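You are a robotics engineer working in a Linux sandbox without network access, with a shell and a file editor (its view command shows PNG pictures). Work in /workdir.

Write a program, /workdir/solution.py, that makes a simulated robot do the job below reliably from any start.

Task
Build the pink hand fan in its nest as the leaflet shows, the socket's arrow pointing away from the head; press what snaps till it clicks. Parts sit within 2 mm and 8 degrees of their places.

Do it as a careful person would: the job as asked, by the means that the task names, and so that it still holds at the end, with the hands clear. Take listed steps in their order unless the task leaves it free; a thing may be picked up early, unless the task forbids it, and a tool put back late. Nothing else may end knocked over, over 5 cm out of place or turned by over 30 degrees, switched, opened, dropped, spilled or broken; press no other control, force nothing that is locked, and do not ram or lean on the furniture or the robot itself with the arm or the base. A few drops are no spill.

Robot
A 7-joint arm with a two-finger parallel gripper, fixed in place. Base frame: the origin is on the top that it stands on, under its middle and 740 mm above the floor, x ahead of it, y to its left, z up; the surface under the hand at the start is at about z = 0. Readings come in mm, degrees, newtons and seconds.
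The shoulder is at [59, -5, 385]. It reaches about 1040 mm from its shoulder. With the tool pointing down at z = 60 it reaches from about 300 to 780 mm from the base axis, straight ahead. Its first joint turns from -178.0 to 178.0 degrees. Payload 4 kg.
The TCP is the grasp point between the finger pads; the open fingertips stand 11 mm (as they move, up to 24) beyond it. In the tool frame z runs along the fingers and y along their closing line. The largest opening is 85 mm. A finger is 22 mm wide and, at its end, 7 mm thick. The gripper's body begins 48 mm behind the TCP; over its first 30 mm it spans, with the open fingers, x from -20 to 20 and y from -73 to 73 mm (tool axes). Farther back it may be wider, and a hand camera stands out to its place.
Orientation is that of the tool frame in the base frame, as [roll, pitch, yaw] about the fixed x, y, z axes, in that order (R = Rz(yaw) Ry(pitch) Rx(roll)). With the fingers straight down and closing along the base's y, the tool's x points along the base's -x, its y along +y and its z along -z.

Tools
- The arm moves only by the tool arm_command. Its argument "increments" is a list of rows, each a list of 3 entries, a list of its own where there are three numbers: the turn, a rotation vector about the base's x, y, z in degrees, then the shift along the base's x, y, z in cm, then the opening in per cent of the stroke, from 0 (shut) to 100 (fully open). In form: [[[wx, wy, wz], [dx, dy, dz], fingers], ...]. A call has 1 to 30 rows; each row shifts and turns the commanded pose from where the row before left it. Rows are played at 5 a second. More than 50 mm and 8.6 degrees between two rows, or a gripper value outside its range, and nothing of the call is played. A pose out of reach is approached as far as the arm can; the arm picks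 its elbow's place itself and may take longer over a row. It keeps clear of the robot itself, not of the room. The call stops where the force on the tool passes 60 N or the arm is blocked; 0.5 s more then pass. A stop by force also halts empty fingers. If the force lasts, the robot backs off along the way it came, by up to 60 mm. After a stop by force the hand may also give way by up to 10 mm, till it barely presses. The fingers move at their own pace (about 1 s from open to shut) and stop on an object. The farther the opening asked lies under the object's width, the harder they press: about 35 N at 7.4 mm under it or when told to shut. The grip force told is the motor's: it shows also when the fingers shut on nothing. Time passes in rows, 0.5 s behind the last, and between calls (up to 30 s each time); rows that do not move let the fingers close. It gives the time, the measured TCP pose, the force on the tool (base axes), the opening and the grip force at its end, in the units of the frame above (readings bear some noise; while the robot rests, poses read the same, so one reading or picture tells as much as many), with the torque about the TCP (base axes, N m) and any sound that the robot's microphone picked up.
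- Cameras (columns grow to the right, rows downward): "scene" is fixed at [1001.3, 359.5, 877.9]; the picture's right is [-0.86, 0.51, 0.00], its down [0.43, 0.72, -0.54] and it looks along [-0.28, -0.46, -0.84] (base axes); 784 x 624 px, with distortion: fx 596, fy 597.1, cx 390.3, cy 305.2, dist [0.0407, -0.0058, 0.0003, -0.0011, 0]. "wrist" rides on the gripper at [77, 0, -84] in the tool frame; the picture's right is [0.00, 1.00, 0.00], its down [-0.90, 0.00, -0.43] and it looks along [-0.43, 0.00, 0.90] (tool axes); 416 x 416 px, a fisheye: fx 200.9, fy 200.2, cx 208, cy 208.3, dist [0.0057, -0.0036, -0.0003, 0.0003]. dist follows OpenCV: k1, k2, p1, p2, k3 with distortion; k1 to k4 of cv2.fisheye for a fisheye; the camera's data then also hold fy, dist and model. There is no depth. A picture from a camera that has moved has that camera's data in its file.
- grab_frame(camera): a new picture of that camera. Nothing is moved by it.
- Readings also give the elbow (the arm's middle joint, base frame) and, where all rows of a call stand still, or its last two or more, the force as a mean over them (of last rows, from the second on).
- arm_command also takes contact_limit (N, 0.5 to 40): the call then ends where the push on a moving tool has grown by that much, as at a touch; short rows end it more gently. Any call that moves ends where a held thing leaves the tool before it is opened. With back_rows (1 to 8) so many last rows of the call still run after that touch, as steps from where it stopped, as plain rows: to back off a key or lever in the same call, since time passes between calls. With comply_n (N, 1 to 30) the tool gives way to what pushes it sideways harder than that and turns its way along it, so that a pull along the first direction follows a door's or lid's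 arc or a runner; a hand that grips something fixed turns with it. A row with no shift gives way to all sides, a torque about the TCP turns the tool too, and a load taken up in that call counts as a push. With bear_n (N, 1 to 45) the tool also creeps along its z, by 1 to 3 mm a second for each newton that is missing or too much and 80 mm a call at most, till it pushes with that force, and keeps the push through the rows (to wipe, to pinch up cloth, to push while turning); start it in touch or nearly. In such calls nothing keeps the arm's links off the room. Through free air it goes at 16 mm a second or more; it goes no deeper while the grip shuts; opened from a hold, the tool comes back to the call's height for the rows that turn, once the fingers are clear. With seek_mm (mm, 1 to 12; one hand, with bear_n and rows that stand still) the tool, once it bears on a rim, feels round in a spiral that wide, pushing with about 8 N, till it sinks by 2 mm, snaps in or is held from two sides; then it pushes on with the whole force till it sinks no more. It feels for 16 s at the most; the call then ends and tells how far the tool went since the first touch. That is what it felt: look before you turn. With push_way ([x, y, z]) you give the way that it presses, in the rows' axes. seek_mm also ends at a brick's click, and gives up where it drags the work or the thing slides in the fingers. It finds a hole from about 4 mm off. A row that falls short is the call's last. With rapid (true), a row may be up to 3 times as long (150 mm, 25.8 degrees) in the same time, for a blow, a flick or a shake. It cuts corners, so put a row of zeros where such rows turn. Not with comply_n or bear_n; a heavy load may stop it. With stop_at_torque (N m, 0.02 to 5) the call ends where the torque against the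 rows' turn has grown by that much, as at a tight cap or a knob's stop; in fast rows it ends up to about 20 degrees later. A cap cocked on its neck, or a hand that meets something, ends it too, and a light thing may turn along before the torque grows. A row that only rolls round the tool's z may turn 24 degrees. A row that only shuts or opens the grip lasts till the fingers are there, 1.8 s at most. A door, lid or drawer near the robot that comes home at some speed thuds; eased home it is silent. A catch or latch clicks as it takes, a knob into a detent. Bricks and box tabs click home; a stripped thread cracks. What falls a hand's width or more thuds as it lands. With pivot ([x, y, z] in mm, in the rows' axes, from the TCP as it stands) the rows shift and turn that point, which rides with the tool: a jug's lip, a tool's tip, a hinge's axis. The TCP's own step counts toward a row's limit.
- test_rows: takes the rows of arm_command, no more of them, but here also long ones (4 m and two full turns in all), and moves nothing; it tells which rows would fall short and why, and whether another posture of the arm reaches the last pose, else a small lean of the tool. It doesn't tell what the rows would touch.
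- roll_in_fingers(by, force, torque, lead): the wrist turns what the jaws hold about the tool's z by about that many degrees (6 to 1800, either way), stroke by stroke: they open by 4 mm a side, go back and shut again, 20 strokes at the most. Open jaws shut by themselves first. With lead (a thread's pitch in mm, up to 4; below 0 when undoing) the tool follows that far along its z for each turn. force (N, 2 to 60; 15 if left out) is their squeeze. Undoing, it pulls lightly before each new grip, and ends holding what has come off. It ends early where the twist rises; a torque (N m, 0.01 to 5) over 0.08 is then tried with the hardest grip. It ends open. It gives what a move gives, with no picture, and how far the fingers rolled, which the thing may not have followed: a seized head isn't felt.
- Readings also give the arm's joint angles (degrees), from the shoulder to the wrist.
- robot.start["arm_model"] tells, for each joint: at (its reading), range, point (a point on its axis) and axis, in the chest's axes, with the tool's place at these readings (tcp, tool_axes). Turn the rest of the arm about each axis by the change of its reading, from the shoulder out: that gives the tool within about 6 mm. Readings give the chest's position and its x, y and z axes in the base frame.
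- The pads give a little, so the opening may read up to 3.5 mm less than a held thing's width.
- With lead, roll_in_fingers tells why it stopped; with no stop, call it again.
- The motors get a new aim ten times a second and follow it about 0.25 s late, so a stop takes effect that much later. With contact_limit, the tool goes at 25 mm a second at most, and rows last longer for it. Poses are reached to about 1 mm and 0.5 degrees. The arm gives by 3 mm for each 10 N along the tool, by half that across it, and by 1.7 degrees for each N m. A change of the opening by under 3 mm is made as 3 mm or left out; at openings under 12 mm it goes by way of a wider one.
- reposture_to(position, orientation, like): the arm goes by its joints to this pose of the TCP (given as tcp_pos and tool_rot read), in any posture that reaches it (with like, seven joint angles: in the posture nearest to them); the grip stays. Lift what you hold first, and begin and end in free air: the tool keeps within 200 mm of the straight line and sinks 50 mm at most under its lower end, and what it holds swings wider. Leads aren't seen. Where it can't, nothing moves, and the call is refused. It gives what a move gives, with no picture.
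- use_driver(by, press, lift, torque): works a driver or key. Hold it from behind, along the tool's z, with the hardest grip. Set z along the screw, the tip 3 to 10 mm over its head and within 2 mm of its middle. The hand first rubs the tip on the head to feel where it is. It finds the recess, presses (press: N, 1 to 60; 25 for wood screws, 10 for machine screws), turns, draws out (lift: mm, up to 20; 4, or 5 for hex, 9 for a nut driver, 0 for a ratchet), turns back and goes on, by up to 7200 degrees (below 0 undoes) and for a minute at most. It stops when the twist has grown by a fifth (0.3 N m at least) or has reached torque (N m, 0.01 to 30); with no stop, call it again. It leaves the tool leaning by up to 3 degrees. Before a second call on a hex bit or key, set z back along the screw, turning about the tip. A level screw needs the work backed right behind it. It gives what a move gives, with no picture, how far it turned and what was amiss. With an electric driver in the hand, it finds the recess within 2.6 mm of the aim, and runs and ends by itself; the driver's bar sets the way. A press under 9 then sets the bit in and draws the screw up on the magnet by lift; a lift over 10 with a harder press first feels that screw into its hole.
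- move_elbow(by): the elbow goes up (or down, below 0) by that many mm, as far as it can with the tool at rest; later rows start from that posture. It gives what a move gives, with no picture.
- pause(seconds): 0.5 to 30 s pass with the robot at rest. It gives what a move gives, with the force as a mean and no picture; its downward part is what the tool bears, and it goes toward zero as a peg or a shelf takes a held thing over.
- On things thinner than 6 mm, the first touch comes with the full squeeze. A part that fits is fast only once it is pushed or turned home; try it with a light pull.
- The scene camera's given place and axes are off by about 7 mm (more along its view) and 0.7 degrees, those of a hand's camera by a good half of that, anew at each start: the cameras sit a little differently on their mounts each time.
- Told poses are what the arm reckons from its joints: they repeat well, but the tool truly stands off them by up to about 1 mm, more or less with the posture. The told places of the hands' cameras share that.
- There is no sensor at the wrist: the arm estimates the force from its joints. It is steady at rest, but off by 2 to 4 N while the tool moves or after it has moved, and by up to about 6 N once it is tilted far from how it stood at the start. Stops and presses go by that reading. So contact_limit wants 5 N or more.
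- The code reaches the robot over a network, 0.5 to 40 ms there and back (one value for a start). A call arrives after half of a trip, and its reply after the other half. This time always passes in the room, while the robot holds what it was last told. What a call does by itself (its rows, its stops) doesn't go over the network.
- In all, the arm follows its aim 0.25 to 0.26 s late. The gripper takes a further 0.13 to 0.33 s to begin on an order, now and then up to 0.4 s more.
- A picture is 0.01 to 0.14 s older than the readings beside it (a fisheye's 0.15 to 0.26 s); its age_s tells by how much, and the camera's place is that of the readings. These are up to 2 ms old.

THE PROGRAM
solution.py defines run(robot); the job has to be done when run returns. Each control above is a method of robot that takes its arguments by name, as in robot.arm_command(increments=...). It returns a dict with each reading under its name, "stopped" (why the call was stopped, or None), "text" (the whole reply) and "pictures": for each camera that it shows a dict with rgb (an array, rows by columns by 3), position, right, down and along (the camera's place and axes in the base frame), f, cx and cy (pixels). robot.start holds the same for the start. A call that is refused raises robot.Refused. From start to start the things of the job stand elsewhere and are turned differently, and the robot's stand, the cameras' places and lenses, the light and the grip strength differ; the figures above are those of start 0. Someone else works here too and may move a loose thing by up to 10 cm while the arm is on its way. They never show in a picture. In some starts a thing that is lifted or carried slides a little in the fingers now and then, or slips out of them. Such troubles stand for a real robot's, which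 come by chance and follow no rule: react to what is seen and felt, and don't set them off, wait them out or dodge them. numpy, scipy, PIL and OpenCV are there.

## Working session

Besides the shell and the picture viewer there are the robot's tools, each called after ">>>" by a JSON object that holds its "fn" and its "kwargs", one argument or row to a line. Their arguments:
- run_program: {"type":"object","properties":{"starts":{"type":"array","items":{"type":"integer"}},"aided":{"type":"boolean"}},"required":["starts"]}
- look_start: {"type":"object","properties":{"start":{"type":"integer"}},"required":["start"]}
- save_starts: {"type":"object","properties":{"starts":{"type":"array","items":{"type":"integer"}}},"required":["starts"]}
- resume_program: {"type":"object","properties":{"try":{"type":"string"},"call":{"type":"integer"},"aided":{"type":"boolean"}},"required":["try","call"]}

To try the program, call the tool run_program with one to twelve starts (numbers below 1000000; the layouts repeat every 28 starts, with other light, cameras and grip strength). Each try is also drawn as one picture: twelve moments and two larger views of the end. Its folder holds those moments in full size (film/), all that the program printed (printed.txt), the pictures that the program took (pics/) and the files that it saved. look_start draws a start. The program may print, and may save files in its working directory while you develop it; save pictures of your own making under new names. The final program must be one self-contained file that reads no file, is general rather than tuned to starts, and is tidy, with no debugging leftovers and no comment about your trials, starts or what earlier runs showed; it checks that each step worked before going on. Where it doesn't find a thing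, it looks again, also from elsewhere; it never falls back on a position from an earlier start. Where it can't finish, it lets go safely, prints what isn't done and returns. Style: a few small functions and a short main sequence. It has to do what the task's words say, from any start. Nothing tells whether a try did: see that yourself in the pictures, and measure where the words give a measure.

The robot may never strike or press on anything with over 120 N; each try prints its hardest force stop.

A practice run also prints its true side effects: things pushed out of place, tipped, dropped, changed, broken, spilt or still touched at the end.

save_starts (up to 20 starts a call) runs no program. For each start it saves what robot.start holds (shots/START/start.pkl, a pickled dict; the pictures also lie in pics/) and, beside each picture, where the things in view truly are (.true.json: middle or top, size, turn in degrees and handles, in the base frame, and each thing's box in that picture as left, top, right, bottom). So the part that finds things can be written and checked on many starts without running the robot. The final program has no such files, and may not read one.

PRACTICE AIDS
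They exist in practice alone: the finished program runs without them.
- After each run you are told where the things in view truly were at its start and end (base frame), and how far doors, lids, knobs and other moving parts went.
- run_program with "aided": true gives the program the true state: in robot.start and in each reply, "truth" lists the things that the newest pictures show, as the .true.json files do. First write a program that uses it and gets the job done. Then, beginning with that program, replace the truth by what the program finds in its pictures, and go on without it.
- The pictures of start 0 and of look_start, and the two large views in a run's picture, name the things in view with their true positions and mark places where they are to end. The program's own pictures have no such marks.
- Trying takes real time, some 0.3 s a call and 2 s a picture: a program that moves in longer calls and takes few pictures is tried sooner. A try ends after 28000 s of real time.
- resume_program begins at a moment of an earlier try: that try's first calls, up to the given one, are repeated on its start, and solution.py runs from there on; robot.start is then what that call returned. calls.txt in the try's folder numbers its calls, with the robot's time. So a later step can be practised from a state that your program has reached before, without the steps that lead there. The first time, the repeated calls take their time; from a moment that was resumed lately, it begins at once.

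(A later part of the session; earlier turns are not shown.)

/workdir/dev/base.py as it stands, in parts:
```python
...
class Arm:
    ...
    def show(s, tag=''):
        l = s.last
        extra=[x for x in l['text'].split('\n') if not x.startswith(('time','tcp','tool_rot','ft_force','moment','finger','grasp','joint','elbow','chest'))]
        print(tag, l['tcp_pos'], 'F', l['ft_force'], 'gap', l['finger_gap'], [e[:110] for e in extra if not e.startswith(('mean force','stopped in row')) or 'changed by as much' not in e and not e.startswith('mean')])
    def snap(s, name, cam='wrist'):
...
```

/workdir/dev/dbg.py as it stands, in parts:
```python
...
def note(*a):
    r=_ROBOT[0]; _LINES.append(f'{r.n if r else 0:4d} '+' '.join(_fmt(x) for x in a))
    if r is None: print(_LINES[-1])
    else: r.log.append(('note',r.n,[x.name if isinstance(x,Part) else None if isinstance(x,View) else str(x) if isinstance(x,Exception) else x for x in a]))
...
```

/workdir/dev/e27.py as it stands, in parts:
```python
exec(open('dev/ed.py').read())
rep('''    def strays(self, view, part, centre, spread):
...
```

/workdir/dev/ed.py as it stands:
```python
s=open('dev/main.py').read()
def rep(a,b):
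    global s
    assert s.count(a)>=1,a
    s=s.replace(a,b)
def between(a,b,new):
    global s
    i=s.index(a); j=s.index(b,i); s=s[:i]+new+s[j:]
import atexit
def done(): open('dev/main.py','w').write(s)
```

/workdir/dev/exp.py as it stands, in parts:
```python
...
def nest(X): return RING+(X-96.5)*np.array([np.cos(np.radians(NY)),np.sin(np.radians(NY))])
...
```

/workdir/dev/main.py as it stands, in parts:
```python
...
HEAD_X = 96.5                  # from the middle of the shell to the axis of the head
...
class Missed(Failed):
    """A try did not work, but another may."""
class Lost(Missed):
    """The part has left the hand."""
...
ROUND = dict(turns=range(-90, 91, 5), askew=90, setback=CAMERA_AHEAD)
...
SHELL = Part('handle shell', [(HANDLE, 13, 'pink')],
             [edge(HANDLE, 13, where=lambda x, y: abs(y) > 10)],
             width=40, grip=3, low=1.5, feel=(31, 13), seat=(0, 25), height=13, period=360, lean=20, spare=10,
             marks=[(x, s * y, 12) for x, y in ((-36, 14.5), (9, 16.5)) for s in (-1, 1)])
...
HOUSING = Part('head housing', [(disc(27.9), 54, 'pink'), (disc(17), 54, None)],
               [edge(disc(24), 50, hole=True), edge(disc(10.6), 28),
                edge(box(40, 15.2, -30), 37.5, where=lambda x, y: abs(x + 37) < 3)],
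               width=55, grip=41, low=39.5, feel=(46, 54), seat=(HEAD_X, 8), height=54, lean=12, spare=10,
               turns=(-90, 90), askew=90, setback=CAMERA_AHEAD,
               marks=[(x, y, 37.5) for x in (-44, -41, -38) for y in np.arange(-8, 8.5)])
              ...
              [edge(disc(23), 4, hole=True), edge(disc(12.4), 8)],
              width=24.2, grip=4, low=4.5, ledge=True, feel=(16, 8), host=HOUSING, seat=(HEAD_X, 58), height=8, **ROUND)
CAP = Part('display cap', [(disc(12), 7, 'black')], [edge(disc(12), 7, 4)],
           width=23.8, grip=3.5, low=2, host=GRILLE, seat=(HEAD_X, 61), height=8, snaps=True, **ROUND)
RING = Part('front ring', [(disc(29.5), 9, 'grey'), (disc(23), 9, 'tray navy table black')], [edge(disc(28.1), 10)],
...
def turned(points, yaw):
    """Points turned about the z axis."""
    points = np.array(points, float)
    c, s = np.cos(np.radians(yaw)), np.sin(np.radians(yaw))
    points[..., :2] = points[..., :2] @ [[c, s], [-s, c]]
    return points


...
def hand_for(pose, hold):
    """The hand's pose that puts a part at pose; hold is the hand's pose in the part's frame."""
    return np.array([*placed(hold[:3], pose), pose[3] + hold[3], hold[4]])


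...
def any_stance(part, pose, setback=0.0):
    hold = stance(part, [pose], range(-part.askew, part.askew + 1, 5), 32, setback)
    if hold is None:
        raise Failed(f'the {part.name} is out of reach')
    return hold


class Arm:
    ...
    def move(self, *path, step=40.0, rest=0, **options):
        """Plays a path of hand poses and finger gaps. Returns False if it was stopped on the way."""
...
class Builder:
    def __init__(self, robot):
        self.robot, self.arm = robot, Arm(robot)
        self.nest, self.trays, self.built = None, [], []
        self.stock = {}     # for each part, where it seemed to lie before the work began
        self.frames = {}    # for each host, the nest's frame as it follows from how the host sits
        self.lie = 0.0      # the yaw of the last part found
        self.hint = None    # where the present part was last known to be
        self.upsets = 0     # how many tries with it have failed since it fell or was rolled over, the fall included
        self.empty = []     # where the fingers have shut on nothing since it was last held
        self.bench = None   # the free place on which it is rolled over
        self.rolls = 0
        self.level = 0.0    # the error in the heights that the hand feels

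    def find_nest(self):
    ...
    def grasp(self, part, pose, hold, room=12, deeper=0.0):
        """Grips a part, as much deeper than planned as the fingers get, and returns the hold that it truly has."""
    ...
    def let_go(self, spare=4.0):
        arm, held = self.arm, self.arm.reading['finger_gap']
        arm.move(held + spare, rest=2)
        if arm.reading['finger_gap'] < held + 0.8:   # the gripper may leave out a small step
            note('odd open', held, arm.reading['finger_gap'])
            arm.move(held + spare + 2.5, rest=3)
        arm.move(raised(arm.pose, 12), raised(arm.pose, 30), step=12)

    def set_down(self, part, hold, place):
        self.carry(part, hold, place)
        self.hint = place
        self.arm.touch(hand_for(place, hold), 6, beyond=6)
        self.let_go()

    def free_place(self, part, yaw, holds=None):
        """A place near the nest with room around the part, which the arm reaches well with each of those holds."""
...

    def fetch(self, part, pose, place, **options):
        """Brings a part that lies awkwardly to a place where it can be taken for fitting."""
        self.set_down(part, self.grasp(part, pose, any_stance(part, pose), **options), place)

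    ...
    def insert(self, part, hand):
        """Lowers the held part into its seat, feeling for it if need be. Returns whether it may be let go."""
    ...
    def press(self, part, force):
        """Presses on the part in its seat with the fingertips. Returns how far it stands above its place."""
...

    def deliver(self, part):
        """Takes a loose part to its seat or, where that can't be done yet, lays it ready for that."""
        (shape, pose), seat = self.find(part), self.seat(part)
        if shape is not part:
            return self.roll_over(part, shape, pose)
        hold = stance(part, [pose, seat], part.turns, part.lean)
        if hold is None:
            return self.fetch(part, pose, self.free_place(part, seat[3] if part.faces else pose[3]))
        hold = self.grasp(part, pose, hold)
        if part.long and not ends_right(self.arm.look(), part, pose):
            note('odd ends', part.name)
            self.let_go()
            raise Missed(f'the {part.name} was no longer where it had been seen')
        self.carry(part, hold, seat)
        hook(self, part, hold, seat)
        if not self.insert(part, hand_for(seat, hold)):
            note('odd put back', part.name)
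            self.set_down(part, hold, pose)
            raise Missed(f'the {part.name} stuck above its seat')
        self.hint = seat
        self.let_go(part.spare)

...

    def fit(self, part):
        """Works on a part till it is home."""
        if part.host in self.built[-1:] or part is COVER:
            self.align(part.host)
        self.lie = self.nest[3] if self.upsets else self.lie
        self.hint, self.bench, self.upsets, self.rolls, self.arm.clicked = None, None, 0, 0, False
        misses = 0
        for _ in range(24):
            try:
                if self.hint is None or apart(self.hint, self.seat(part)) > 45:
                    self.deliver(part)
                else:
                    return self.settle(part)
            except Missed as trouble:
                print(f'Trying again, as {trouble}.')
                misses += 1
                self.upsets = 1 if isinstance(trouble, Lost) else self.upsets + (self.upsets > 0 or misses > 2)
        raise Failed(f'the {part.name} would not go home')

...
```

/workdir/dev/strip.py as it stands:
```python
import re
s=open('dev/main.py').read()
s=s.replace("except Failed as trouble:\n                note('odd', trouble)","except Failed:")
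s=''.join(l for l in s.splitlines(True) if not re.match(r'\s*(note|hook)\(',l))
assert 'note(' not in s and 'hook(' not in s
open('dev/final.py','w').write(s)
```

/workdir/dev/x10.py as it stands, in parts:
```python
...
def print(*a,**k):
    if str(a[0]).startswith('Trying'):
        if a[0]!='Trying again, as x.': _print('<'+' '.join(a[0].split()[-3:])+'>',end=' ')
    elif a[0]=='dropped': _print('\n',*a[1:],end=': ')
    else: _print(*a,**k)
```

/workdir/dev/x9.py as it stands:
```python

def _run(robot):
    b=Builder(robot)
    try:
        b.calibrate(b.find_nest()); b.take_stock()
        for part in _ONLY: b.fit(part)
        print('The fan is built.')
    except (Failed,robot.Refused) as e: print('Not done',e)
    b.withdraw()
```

```bash
cd /workdir && cp dev/main.py dev/main_v7f.py && cat > dev/e28.py <<'E'
exec(open('dev/ed.py').read())
between('''        if not self.insert(part, hand_for(seat, hold)):''','''    def fit(self, part):''','''        self.put_in(part, hold, pose)

    def settle(self, part):
        """Presses home a part that was left at its seat."""
        self.hint = None
        proud = 0 if part.snaps and self.arm.clicked else self.press(part, 35 if part.snaps else 10)
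        if self.arm.clicked if part.snaps else abs(proud) < (2.5 if part is SHELL else 1.4):
            self.level += proud * (part is SHELL)
            return self.built.append(part)
        note('odd proud', part.name, proud)
        if proud > -1.4 or part is HOUSING:   # the fingertips miss the rim of a housing that is cocked
            self.grip_again(part, proud)
        raise Missed(f'the {part.name} was not in its place')

    def grip_again(self, part, proud):
        """Eases a part that stands proud into its seat or, if that was tried last, takes it out."""
        pose = self.seat(part) + [0, 0, proud + part.slide, 0]
        place = self.free_place(part, pose[3]) if self.bench is None else np.array([*self.bench[:3], pose[3]])
        hold = self.grasp(part, pose, any_stance(part, pose), room=part.spare + 2, deeper=max(proud, 0))
        self.eased = not self.eased
        if self.eased:
            self.put_in(part, hold, place)
        else:
            self.set_down(part, hold, place)

''')
rep('''    def deliver(self, part):''','''    def put_in(self, part, hold, aside):
        """Leaves the held part in its seat or, if it sticks, at the place aside."""
        seat = self.seat(part)
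        if not self.insert(part, hand_for(seat, hold)):
            note('odd put back', part.name)
            self.eased = False
            self.set_down(part, hold, aside)
            raise Missed(f'the {part.name} stuck above its seat')
        self.hint = seat
        self.let_go(part.spare)

    def deliver(self, part):''')
rep('''    def fetch(self, part, pose, place, **options):''','''    def fetch(self, part, pose, place):''')
rep('''any_stance(part, pose), **options), place)''','''any_stance(part, pose)), place)''')
rep('''        self.rolls = 0
''','''        self.rolls = 0
        self.eased = False  # whether it has been gripped again in its seat
''')
rep('''        self.hint, self.bench, self.upsets, self.rolls, self.arm.clicked = None, None, 0, 0, False
        misses = 0
''','''        self.hint = self.bench = None
        self.eased = self.arm.clicked = False
        self.upsets = self.rolls = misses = 0
''')
done()
E
python3 dev/e28.py; cat > dev/x13.py <<'E'

_DONE=set(); _RNG=[]
def hook(b,part,hold,seat):
    """lets go of each listed part once, right above its seat"""
    if not _RNG: _RNG.append(np.random.default_rng(int(abs(b.robot.start['tcp_pos'][0])*10)+_SEED))
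    rng=_RNG[0]; arm=b.arm
    if part in _PARTS and part not in _DONE:
        _DONE.add(part)
        d=turned([rng.uniform(1.5,4),0,0],rng.uniform(0,360))
        p=arm.pose.copy(); p[:3]+=d; arm.move(p,rest=2); arm.move(part.width+8,rest=4); arm.gap=0
        note('odd dropped',part.name,turned(d,-b.nest[3]))
        b.hint=np.array([*arm.tip,arm.pose[3]-hold[3]]); raise Lost('x')
E
(cat dev/main.py dev/dbg.py dev/x13.py dev/x9.py; echo "_SEED=1; _PARTS=[GRILLE,RING]; _ONLY=[SHELL,HOUSING,GRILLE,CAP,RING]") > solution.py; python3 -c "exec(open('solution.py').read())"
```

```text
(no output)
```

>>> {"fn": "run_program", "kwargs": {
  "starts": [142,138,131,134,139,145]
}}

```text
start 142: the program ran to its end; ended at 657 s after 304 calls; force stops 0; side effects: none; picture: runs/055_start142/film.png
truly, at the start (base frame, mm): ribbed handle shell middle [700.0, -272.0, 11.0], turned 89.0 degrees; charging socket block middle [697.0, -382.0, 14.0], turned 89.0 degrees; fan battery cell middle [459.0, -76.0, 9.0], turned 76.0 degrees; switch board middle [633.0, -226.0, 10.0], turned 89.0 degrees; head housing middle [695.0, 241.0, 31.0], turned 102.0 degrees; small motor middle [691.0, 337.0, 19.0], turned 102.0 degrees; front grille middle [570.0, 203.0, 8.0], turned 102.0 degrees; cell clip middle [631.0, -296.0, 11.0], turned 89.0 degrees; button cap middle [630.0, -366.0, 10.0], turned 89.0 degrees; loose impeller middle [629.0, 311.0, 12.0], turned 102.0 degrees; display cap middle [633.0, 218.0, 8.0], turned 102.0 degrees; front ring middle [549.0, 290.0, 9.0], turned 102.0 degrees; handle cover middle [566.0, -294.0, 13.0], turned 89.0 degrees; boxed wrist strap middle [284.0, 296.0, 14.0], turned 90.0 degrees; boxed wrist strap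 middle [286.0, 347.0, 14.0], turned 89.0 degrees; boxed wrist strap middle [286.0, 399.0, 14.0], turned 88.0 degrees
truly, at the end (base frame, mm): ribbed handle shell middle [615.0, -63.0, 32.0], turned 90.0 degrees; charging socket block middle [697.0, -382.0, 14.0], turned 89.0 degrees; fan battery cell middle [459.0, -76.0, 9.0], turned 76.0 degrees; switch board middle [633.0, -226.0, 10.0], turned 89.0 degrees; head housing middle [615.0, 24.0, 35.0], turned 91.0 degrees; small motor middle [691.0, 337.0, 19.0], turned 102.0 degrees; front grille middle [616.0, 34.0, 62.0], turned 41.0 degrees; cell clip middle [631.0, -296.0, 11.0], turned 89.0 degrees; button cap middle [630.0, -366.0, 10.0], turned 89.0 degrees; loose impeller middle [455.0, 7.0, 19.0], turned 102.0 degrees; display cap middle [616.0, 34.0, 65.0], turned 102.0 degrees; front ring middle [432.0, 7.0, 5.0], turned -1.0 degrees; handle cover middle [566.0, -294.0, 13.0], turned 89.0 degrees; hand fan leaflet middle [300.0, -78.0, 133.0], turned 86.0 degrees; head parts tray middle [625.0, 260.0, 7.0], turned 102.0 degrees; boxed wrist strap middle [284.0, 296.0, 14.0], turned 90.0 degrees
Trying again, as the front grille was lost on its way.
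Trying again, as the front grille was not in its place.
Trying again, as the front grille could not be gripped.
Trying again, as x.
Trying again, as the front grille stuck above its seat.
Trying again, as the front grille could not be gripped.
Trying again, as x.
Trying again, as the front ring was not in its place.
Trying again, as the front ring could not be gripped.
Trying again, as the front ring could not be gripped.
Trying again, as the front ring could not be gripped.
Trying again, as the front ring could not be gripped.
Trying again, as the front ring could not be gripped.
Trying again, as the front ring could not be gripped.
Not done the front ring was not found

start 138: the program ran to its end; ended at 1132 s after 501 calls; force stops 0; side effects: none; picture: runs/055_start138/film.png
truly, at the start (base frame, mm): ribbed handle shell middle [680.0, -323.0, 11.0], turned 90.0 degrees; charging socket block middle [680.0, -433.0, 14.0], turned 90.0 degrees; fan battery cell middle [516.0, -154.0, 9.0], turned 99.0 degrees; switch board middle [612.0, -278.0, 10.0], turned 90.0 degrees; head housing middle [758.0, 152.0, 31.0], turned 100.0 degrees; small motor middle [756.0, 248.0, 19.0], turned 100.0 degrees; front grille middle [632.0, 116.0, 8.0], turned 100.0 degrees; cell clip middle [612.0, -348.0, 11.0], turned 90.0 degrees; button cap middle [612.0, -418.0, 10.0], turned 90.0 degrees; loose impeller middle [694.0, 223.0, 12.0], turned 100.0 degrees; display cap middle [696.0, 130.0, 8.0], turned 100.0 degrees; front ring middle [613.0, 204.0, 9.0], turned 100.0 degrees; handle cover middle [547.0, -348.0, 13.0], turned 90.0 degrees; head parts tray middle [688.0, 172.0, 7.0], turned 100.0 degrees; boxed wrist strap middle [334.0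, 246.0, 14.0], turned 90.0 degrees; boxed wrist strap middle [336.0, 297.0, 14.0], turned 89.0 degrees
truly, at the end (base frame, mm): ribbed handle shell middle [665.0, -113.0, 32.0], turned 90.0 degrees; charging socket block middle [680.0, -433.0, 14.0], turned 90.0 degrees; fan battery cell middle [516.0, -154.0, 9.0], turned 99.0 degrees; switch board middle [612.0, -278.0, 10.0], turned 90.0 degrees; head housing middle [665.0, -26.0, 35.0], turned 90.0 degrees; small motor middle [756.0, 249.0, 19.0], turned 100.0 degrees; front grille middle [665.0, -16.0, 62.0], turned -115.0 degrees; cell clip middle [612.0, -348.0, 11.0], turned 90.0 degrees; button cap middle [612.0, -418.0, 10.0], turned 90.0 degrees; loose impeller middle [694.0, 225.0, 12.0], turned 100.0 degrees; display cap middle [665.0, -16.0, 65.0], turned 110.0 degrees; front ring middle [551.0, 40.0, 5.0], turned -120.0 degrees; handle cover middle [547.0, -348.0, 13.0], turned 90.0 degrees; head parts tray middle [688.0, 174.0, 7.0], turned 100.0 degrees; hand fan leaflet middle [358.0, -151.0, 133.0], turned 83.0 degrees; boxed wrist strap middle [334.0, 246.0, 14.0], turned 90.0 degrees
Trying again, as the head housing stuck above its seat.
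Trying again, as x.
Trying again, as the front grille was not in its place.
Trying again, as the front grille was not in its place.
Trying again, as x.
Trying again, as the front ring stuck above its seat.
Trying again, as the front ring could not be gripped.
Trying again, as the front ring could not be gripped.
Trying again, as the front ring could not be gripped.
Not done the front ring would not go home

start 131: the program ran to its end; ended at 343 s after 145 calls; force stops 0; side effects: none; picture: runs/055_start131/film.png
truly, at the start (base frame, mm): ribbed handle shell middle [701.0, -218.0, 11.0], turned 89.0 degrees; charging socket block middle [699.0, -328.0, 14.0], turned 89.0 degrees; fan battery cell middle [547.0, 69.0, 9.0], turned 100.0 degrees; switch board middle [635.0, -172.0, 10.0], turned 89.0 degrees; head housing middle [721.0, 275.0, 31.0], turned 118.0 degrees; small motor middle [689.0, 366.0, 19.0], turned 118.0 degrees; front grille middle [612.0, 203.0, 8.0], turned 118.0 degrees; cell clip middle [633.0, -242.0, 11.0], turned 89.0 degrees; button cap middle [631.0, -312.0, 10.0], turned 89.0 degrees; loose impeller middle [638.0, 324.0, 12.0], turned 118.0 degrees; display cap middle [668.0, 235.0, 8.0], turned 118.0 degrees; front ring middle [567.0, 281.0, 9.0], turned 118.0 degrees; handle cover middle [568.0, -240.0, 13.0], turned 89.0 degrees; boxed wrist strap middle [334.0, 346.0, 14.0], turned 90.0 degrees; head parts tray middle [648.0, 273.0, 7.0], turned 118.0 degrees; boxed wrist strap middle [336.0, 397.0, 14.0], turned 89.0 degrees
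truly, at the end (base frame, mm): ribbed handle shell middle [665.0, -13.0, 32.0], turned 90.0 degrees; charging socket block middle [699.0, -328.0, 14.0], turned 89.0 degrees; fan battery cell middle [547.0, 69.0, 9.0], turned 100.0 degrees; switch board middle [635.0, -172.0, 10.0], turned 89.0 degrees; head housing middle [504.0, 5.0, 27.0], turned 92.0 degrees; small motor middle [690.0, 366.0, 19.0], turned 118.0 degrees; front grille middle [503.0, 16.0, 56.0], turned -127.0 degrees; cell clip middle [633.0, -242.0, 11.0], turned 89.0 degrees; button cap middle [631.0, -312.0, 10.0], turned 89.0 degrees; loose impeller middle [638.0, 324.0, 12.0], turned 118.0 degrees; display cap middle [668.0, 236.0, 8.0], turned 118.0 degrees; front ring middle [567.0, 281.0, 9.0], turned 118.0 degrees; handle cover middle [568.0, -240.0, 13.0], turned 89.0 degrees; handle parts tray middle [636.0, -242.0, 7.0], turned 89.0 degrees; hand fan leaflet middle [367.0, -92.0, 133.0], turned 95.0 degrees
Trying again, as x.
Trying again, as the front grille was not in its place.
Trying again, as the front grille was not in its place.
Trying again, as the front grille stuck above its seat.
Not done the front grille was not found

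start 134: the program ran to its end; ended at 316 s after 143 calls; force stops 0; side effects: none; picture: runs/055_start134/film.png
truly, at the start (base frame, mm): ribbed handle shell middle [628.0, -324.0, 11.0], turned 85.0 degrees; charging socket block middle [617.0, -433.0, 14.0], turned 85.0 degrees; fan battery cell middle [517.0, -23.0, 9.0], turned 79.0 degrees; switch board middle [564.0, -273.0, 10.0], turned 85.0 degrees; head housing middle [663.0, 156.0, 31.0], turned 63.0 degrees; small motor middle [719.0, 233.0, 19.0], turned 63.0 degrees; front grille middle [541.0, 204.0, 8.0], turned 63.0 degrees; cell clip middle [558.0, -342.0, 11.0], turned 85.0 degrees; button cap middle [551.0, -412.0, 10.0], turned 85.0 degrees; loose impeller middle [655.0, 252.0, 12.0], turned 63.0 degrees; display cap middle [600.0, 176.0, 8.0], turned 63.0 degrees; front ring middle [579.0, 285.0, 9.0], turned 63.0 degrees; handle cover middle [493.0, -336.0, 13.0], turned 85.0 degrees; hand fan leaflet middle [288.0, -92.0, 133.0], turned 93.0 degrees; handle parts tray middle [561.0, -343.0, 7.0], turned 85.0 degrees
truly, at the end (base frame, mm): ribbed handle shell middle [615.0, -113.0, 32.0], turned 90.0 degrees; charging socket block middle [617.0, -433.0, 14.0], turned 85.0 degrees; fan battery cell middle [517.0, -23.0, 9.0], turned 79.0 degrees; switch board middle [564.0, -273.0, 10.0], turned 85.0 degrees; head housing middle [615.0, -26.0, 35.0], turned 91.0 degrees; small motor middle [719.0, 233.0, 19.0], turned 63.0 degrees; front grille middle [616.0, -16.0, 62.0], turned -64.0 degrees; cell clip middle [558.0, -342.0, 11.0], turned 85.0 degrees; button cap middle [551.0, -412.0, 10.0], turned 85.0 degrees; loose impeller middle [655.0,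 252.0, 12.0], turned 63.0 degrees; display cap middle [616.0, -16.0, 65.0], turned 64.0 degrees; front ring middle [615.0, -16.0, 63.0], turned 65.0 degrees; handle cover middle [493.0, -336.0, 13.0], turned 85.0 degrees; head parts tray middle [620.0, 214.0, 7.0], turned 63.0 degrees; hand fan leaflet middle [288.0, -92.0, 133.0], turned 93.0 degrees; handle parts tray middle [561.0, -343.0, 7.0], turned 85.0 degrees
Trying again, as x.
Trying again, as the front grille was not in its place.
Trying again, as the front grille was not in its place.
Trying again, as x.
The fan is built.

start 139: the program ran to its end; ended at 182 s after 88 calls; force stops 0; side effects: none; picture: runs/055_start139/film.png
truly, at the start (base frame, mm): ribbed handle shell middle [615.0, -319.0, 11.0], turned 88.0 degrees; charging socket block middle [611.0, -429.0, 14.0], turned 88.0 degrees; fan battery cell middle [512.0, -143.0, 12.0], turned 90.0 degrees; switch board middle [549.0, -272.0, 10.0], turned 88.0 degrees; head housing middle [711.0, 204.0, 31.0], turned 113.0 degrees; small motor middle [688.0, 297.0, 19.0], turned 113.0 degrees; front grille middle [596.0, 143.0, 8.0], turned 113.0 degrees; cell clip middle [546.0, -342.0, 11.0], turned 88.0 degrees; button cap middle [544.0, -412.0, 10.0], turned 88.0 degrees; loose impeller middle [633.0, 260.0, 12.0], turned 113.0 degrees; display cap middle [655.0, 170.0, 8.0], turned 113.0 degrees; front ring middle [558.0, 224.0, 9.0], turned 113.0 degrees; handle cover middle [481.0, -340.0, 13.0], turned 88.0 degrees; boxed wrist strap middle [284.0, 246.0, 14.0], turned 90.0 degrees; hand fan leaflet middle [315.0, -32.0, 133.0], turned 90.0 degrees; head parts tray middle [638.0, 209.0, 7.0], turned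 113.0 degrees
truly, at the end (base frame, mm): ribbed handle shell middle [615.0, -113.0, 32.0], turned 90.0 degrees; charging socket block middle [611.0, -429.0, 14.0], turned 88.0 degrees; fan battery cell middle [512.0, -143.0, 12.0], turned 90.0 degrees; switch board middle [549.0, -272.0, 10.0], turned 88.0 degrees; head housing middle [615.0, -26.0, 35.0], turned 90.0 degrees; small motor middle [688.0, 297.0, 19.0], turned 113.0 degrees; front grille middle [613.0, -18.0, 63.0], turned 90.0 degrees; cell clip middle [546.0, -342.0, 11.0], turned 88.0 degrees; button cap middle [544.0, -412.0, 10.0], turned 88.0 degrees; loose impeller middle [633.0, 260.0, 12.0], turned 113.0 degrees; display cap middle [655.0, 170.0, 8.0], turned 113.0 degrees; front ring middle [558.0, 224.0, 9.0], turned 113.0 degrees; handle cover middle [481.0, -340.0, 13.0], turned 88.0 degrees; handle parts tray middle [549.0, -342.0, 7.0], turned 88.0 degrees
Trying again, as x.
Trying again, as the front grille could not be gripped.
Not done the front grille was not found

start 145: the program ran to its end; ended at 926 s after 423 calls; force stops 0; side effects: none; picture: runs/055_start145/film.png
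truly, at the start (base frame, mm): ribbed handle shell middle [682.0, -316.0, 11.0], turned 89.0 degrees; charging socket block middle [681.0, -426.0, 14.0], turned 89.0 degrees; fan battery cell middle [505.0, -94.0, 9.0], turned 87.0 degrees; switch board middle [615.0, -271.0, 10.0], turned 89.0 degrees; head housing middle [672.0, 157.0, 31.0], turned 89.0 degrees; small motor middle [688.0, 251.0, 19.0], turned 89.0 degrees; front grille middle [541.0, 147.0, 8.0], turned 89.0 degrees; cell clip middle [614.0, -341.0, 11.0], turned 89.0 degrees; button cap middle [614.0, -411.0, 10.0], turned 89.0 degrees; loose impeller middle [623.0, 239.0, 12.0], turned 89.0 degrees; display cap middle [606.0, 148.0, 8.0], turned 89.0 degrees; front ring middle [540.0, 237.0, 9.0], turned 89.0 degrees; handle cover middle [549.0, -340.0, 13.0], turned 89.0 degrees; hand fan leaflet middle [366.0, -81.0, 133.0], turned 91.0 degrees; handle parts tray middle [617.0, -341.0, 7.0], turned 89.0 degrees
truly, at the end (base frame, mm): ribbed handle shell middle [665.0, -113.0, 32.0], turned 90.0 degrees; charging socket block middle [681.0, -426.0, 14.0], turned 89.0 degrees; fan battery cell middle [505.0, -94.0, 9.0], turned 88.0 degrees; switch board middle [615.0, -271.0, 10.0], turned 89.0 degrees; head housing middle [665.0, -26.0, 35.0], turned 91.0 degrees; small motor middle [688.0, 251.0, 19.0], turned 89.0 degrees; front grille middle [664.0, -17.0, 62.0], turned 91.0 degrees; cell clip middle [614.0, -341.0, 11.0], turned 89.0 degrees; button cap middle [614.0, -411.0, 10.0], turned 89.0 degrees; loose impeller middle [560.0, -43.0, 8.0], turned 71.0 degrees; display cap middle [664.0, -17.0, 65.0], turned 91.0 degrees; front ring middle [688.0, -17.0, 51.0], turned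 101.0 degrees; handle cover middle [549.0, -340.0, 13.0], turned 89.0 degrees; hand fan leaflet middle [366.0, -81.0, 133.0], turned 91.0 degrees; head parts tray middle [607.0, 191.0, 7.0], turned 89.0 degrees; handle parts tray middle [617.0, -341.0, 7.0], turned 89.0 degrees
Trying again, as x.
Trying again, as x.
Trying again, as the front ring was not in its place.
Trying again, as the front ring was lost on its way.
Not done the front ring would not go home
```

```bash
cd /workdir && for s in 138 131 134 139 145; do echo == $s; grep -vE 'candidate|free place|carried.*None|HEARD|fit |strays' runs/055_start$s/log.txt | sed -n '/odd dropped/,$p' | sed 's/front //; s/stopped in row//; s/the commanded.*//' | cut -c1-70 | head -19 | paste -sd'|' ; done
```

```text
== 138
  73 odd dropped grille [2.11 -0.67 0.00]|  76 pressed grille 2.93|  77 odd proud grille 2.93|  82 grasp grille [-0.27 0.28 -2.08] 24.80 [0.60 -0.40 3.70]|  83 touch grille [-0.00 0.47 3.03]|  84 odd sought grille [1.70 -0.22 2.73]|  89 pressed grille 2.93|  90 odd proud grille 2.93|  95 grasp grille [-1.07 0.38 -2.18] 24.80 [3.40 1.50 2.40]| 107 grasp grille [0.69 -0.13 5.53] 24.00 [-2.40 -1.50 10.40]| 117 grasp grille [0.63 -0.47 0.25] 23.60 [0.10 -3.00 4.10]| 120 touch grille [-0.48 -1.93 3.40]| 121 odd sought grille [-1.18 0.17 -0.40]| 126 pressed grille 0.03| 129 check grille [-1.05 0.13 0.00 0.00] 1.00| 134 grasp display cap [-0.07 -0.06 0.04] 24.00 [0.20 -2.10 2.30]| 137 touch display cap [0.29 -0.27 1.00]| 142 pressed display cap -0.12| 148 grasp ring [-0.59 -0.18 0.04] 58.00 [0.70 -2.20 1.90]
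== 131
  59 odd dropped grille [2.53 -1.40 0.00]|  62 pressed grille 2.33|  63 odd proud grille 2.33|  68 grasp grille [0.07 -0.15 -0.18] 24.10 [0.00 -0.20 1.90]|  69 touch grille [0.10 0.33 2.33]|  70 odd sought grille [1.60 -1.47 2.23]|  75 pressed grille 2.63|  76 odd proud grille 2.63|  81 grasp grille [0.37 0.35 -0.48] 24.10 [0.60 -1.40 2.60]|  93 grasp grille [1.18 0.74 -0.10] 50.30 [0.70 -0.80 0.80]| 103 grasp grille [0.54 -0.02 -0.25] 24.40 [2.90 -1.20 2.50]| 106 touch grille [1.14 -1.07 4.80]| 107 odd sought grille [3.33 1.34 3.00]| 112 pressed grille 3.03| 113 odd proud grille 3.03| 116 grasp grille [0.07 -0.25 -1.18] 24.10 [-0.40 -1.00 2.50]| 117 touch grille [-0.00 0.13 3.13]| 118 odd sought grille [1.00 -1.27 3.33]| 118 odd put back grille
== 134
  59 odd dropped grille [3.25 -0.68 0.00]|  62 pressed grille 1.93|  63 odd proud grille 1.93|  68 grasp grille [-0.34 0.84 0.22] 23.60 [-1.30 -0.30 0.60]|  69 touch grille [-0.10 0.34 1.93]|  70 odd sought grille [0.90 -0.46 1.73]|  75 pressed grille 1.93|  76 odd proud grille 1.93|  81 grasp grille [-0.14 0.74 0.32] 23.60 [-2.00 -2.00 1.30]|  94 STOP  2: the held thing left the tool; |  94 grasp grille [1.56 -0.47 5.34] 24.80 [-1.50 0.40 2.00]| 104 grasp grille [0.30 0.99 -0.15] 24.80 [-0.70 1.10 2.70]| 107 touch grille [0.83 0.24 -0.10]| 112 pressed grille 0.23| 115 check grille [1.46 0.16 0.00 0.00] 0.98| 120 grasp display cap [0.23 0.05 -0.36] 23.20 [-1.30 -0.60 2.00]| 123 touch display cap [-0.26 -0.31 1.80]| 128 pressed display cap -0.12| 134 grasp ring [0.30 -0.18 0.24] 56.80 [-1.50 -0.10 1.60]
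== 139
  59 odd dropped grille [-1.89 2.16 0.00]|  62 pressed grille 2.63|  63 odd proud grille 2.63|  68 grasp grille [0.67 1.14 9.22] 0.00 [-6.30 1.40 16.50]|  68 odd grasp grille [0.67 1.14 9.22] 0.00|cpu 33
== 145
  59 odd dropped grille [0.16 -1.52 0.00]|  62 pressed grille 0.13|  65 check grille [-0.86 -0.62 0.00 0.00] 0.98|  70 grasp display cap [-0.03 -0.10 -0.36] 23.20 [0.00 -0.80 0.50]|  73 touch display cap [-0.24 -0.34 1.30]|  78 pressed display cap 0.08|  84 grasp ring [-0.24 -0.02 -0.16] 56.80 [0.70 -0.50 1.40]|  88 odd dropped ring [-1.32 -2.95 0.00]|  91 pressed ring -6.59|  92 odd proud ring -6.59| 105 grasp ring [0.74 0.26 0.51] 43.60 [0.60 0.00 0.80]| 116 grasp ring [0.19 0.21 -0.14] 44.00 [-0.20 -0.40 -0.60]| 130 grasp ring [0.01 0.12 -0.19] 44.00 [-0.20 0.00 0.10]| 144 grasp ring [2.53 1.57 5.26] 32.00 [2.00 0.50 7.70]| 157 grasp ring [0.07 -1.07 0.21] 44.00 [0.00 0.60 -0.20]| 166 grasp ring [-0.39 -0.06 -0.51] 44.00 [-0.40 -0.10 -1.00]| 180 grasp ring [0.18 0.61 -0.54] 44.00 [-1.30 0.60 -0.20]| 194 grasp ring [-0.27 0.06 -0.51] 44.40 [-0.60 0.20 -0.50]| 208 grasp ring [0.13 0.57 -0.34] 44.00 [0.20 -0.10 -1.60]
```

```bash
cd /workdir && cp dev/main.py dev/main_v7g_eased.py && cp dev/main_v7f.py dev/main.py && cat > dev/e29.py <<'E'
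exec(open('dev/ed.py').read())
rep('''feel=(16, 8), host=HOUSING, seat=(HEAD_X, 58), height=8, **ROUND)''','''feel=(16, 8), host=HOUSING, seat=(HEAD_X, 58), height=8,
              spare=7, **ROUND)''')
rep('''seat=(HEAD_X, 61), height=8, snaps=True, **ROUND)''','''seat=(HEAD_X, 61), height=8, snaps=True, spare=7, **ROUND)''')
rep('''        self.hint, self.bench, self.upsets, self.rolls, self.arm.clicked = None, None, 0, 0, False
        misses = 0
''','''        self.hint = self.bench = None
        self.upsets = self.rolls = misses = 0
        self.arm.clicked = False
''')
done()
E
python3 dev/e29.py && python3 dev/strip.py && cp dev/final.py solution.py && awk 'length>120' solution.py; grep -nE ' +$|note\(|hook\(|truth|open\(' solution.py; python3 - <<'E'
import ast,re
s=open('solution.py').read(); t=ast.parse(s); exec(s,{'__name__':'x'}) if 0 else None
names=[n.name for n in ast.walk(t) if isinstance(n,(ast.FunctionDef,ast.ClassDef))]
print('unused',[n for n in names if len(re.findall(r'\b'+n+r'\b',s))<2])
print('longest',sorted(((n.end_lineno-n.lineno+1,n.name) for n in ast.walk(t) if isinstance(n,ast.FunctionDef)),reverse=True)[:5])
E
python3 -c "import solution"; md5sum solution.py
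```

```text
unused []
longest [(30, 'refine'), (25, 'inspect'), (23, 'measure_edge'), (22, 'roll_over'), (22, 'move')]
ac93c3dcea3f7a1b6e61be69b61deb03  solution.py
```

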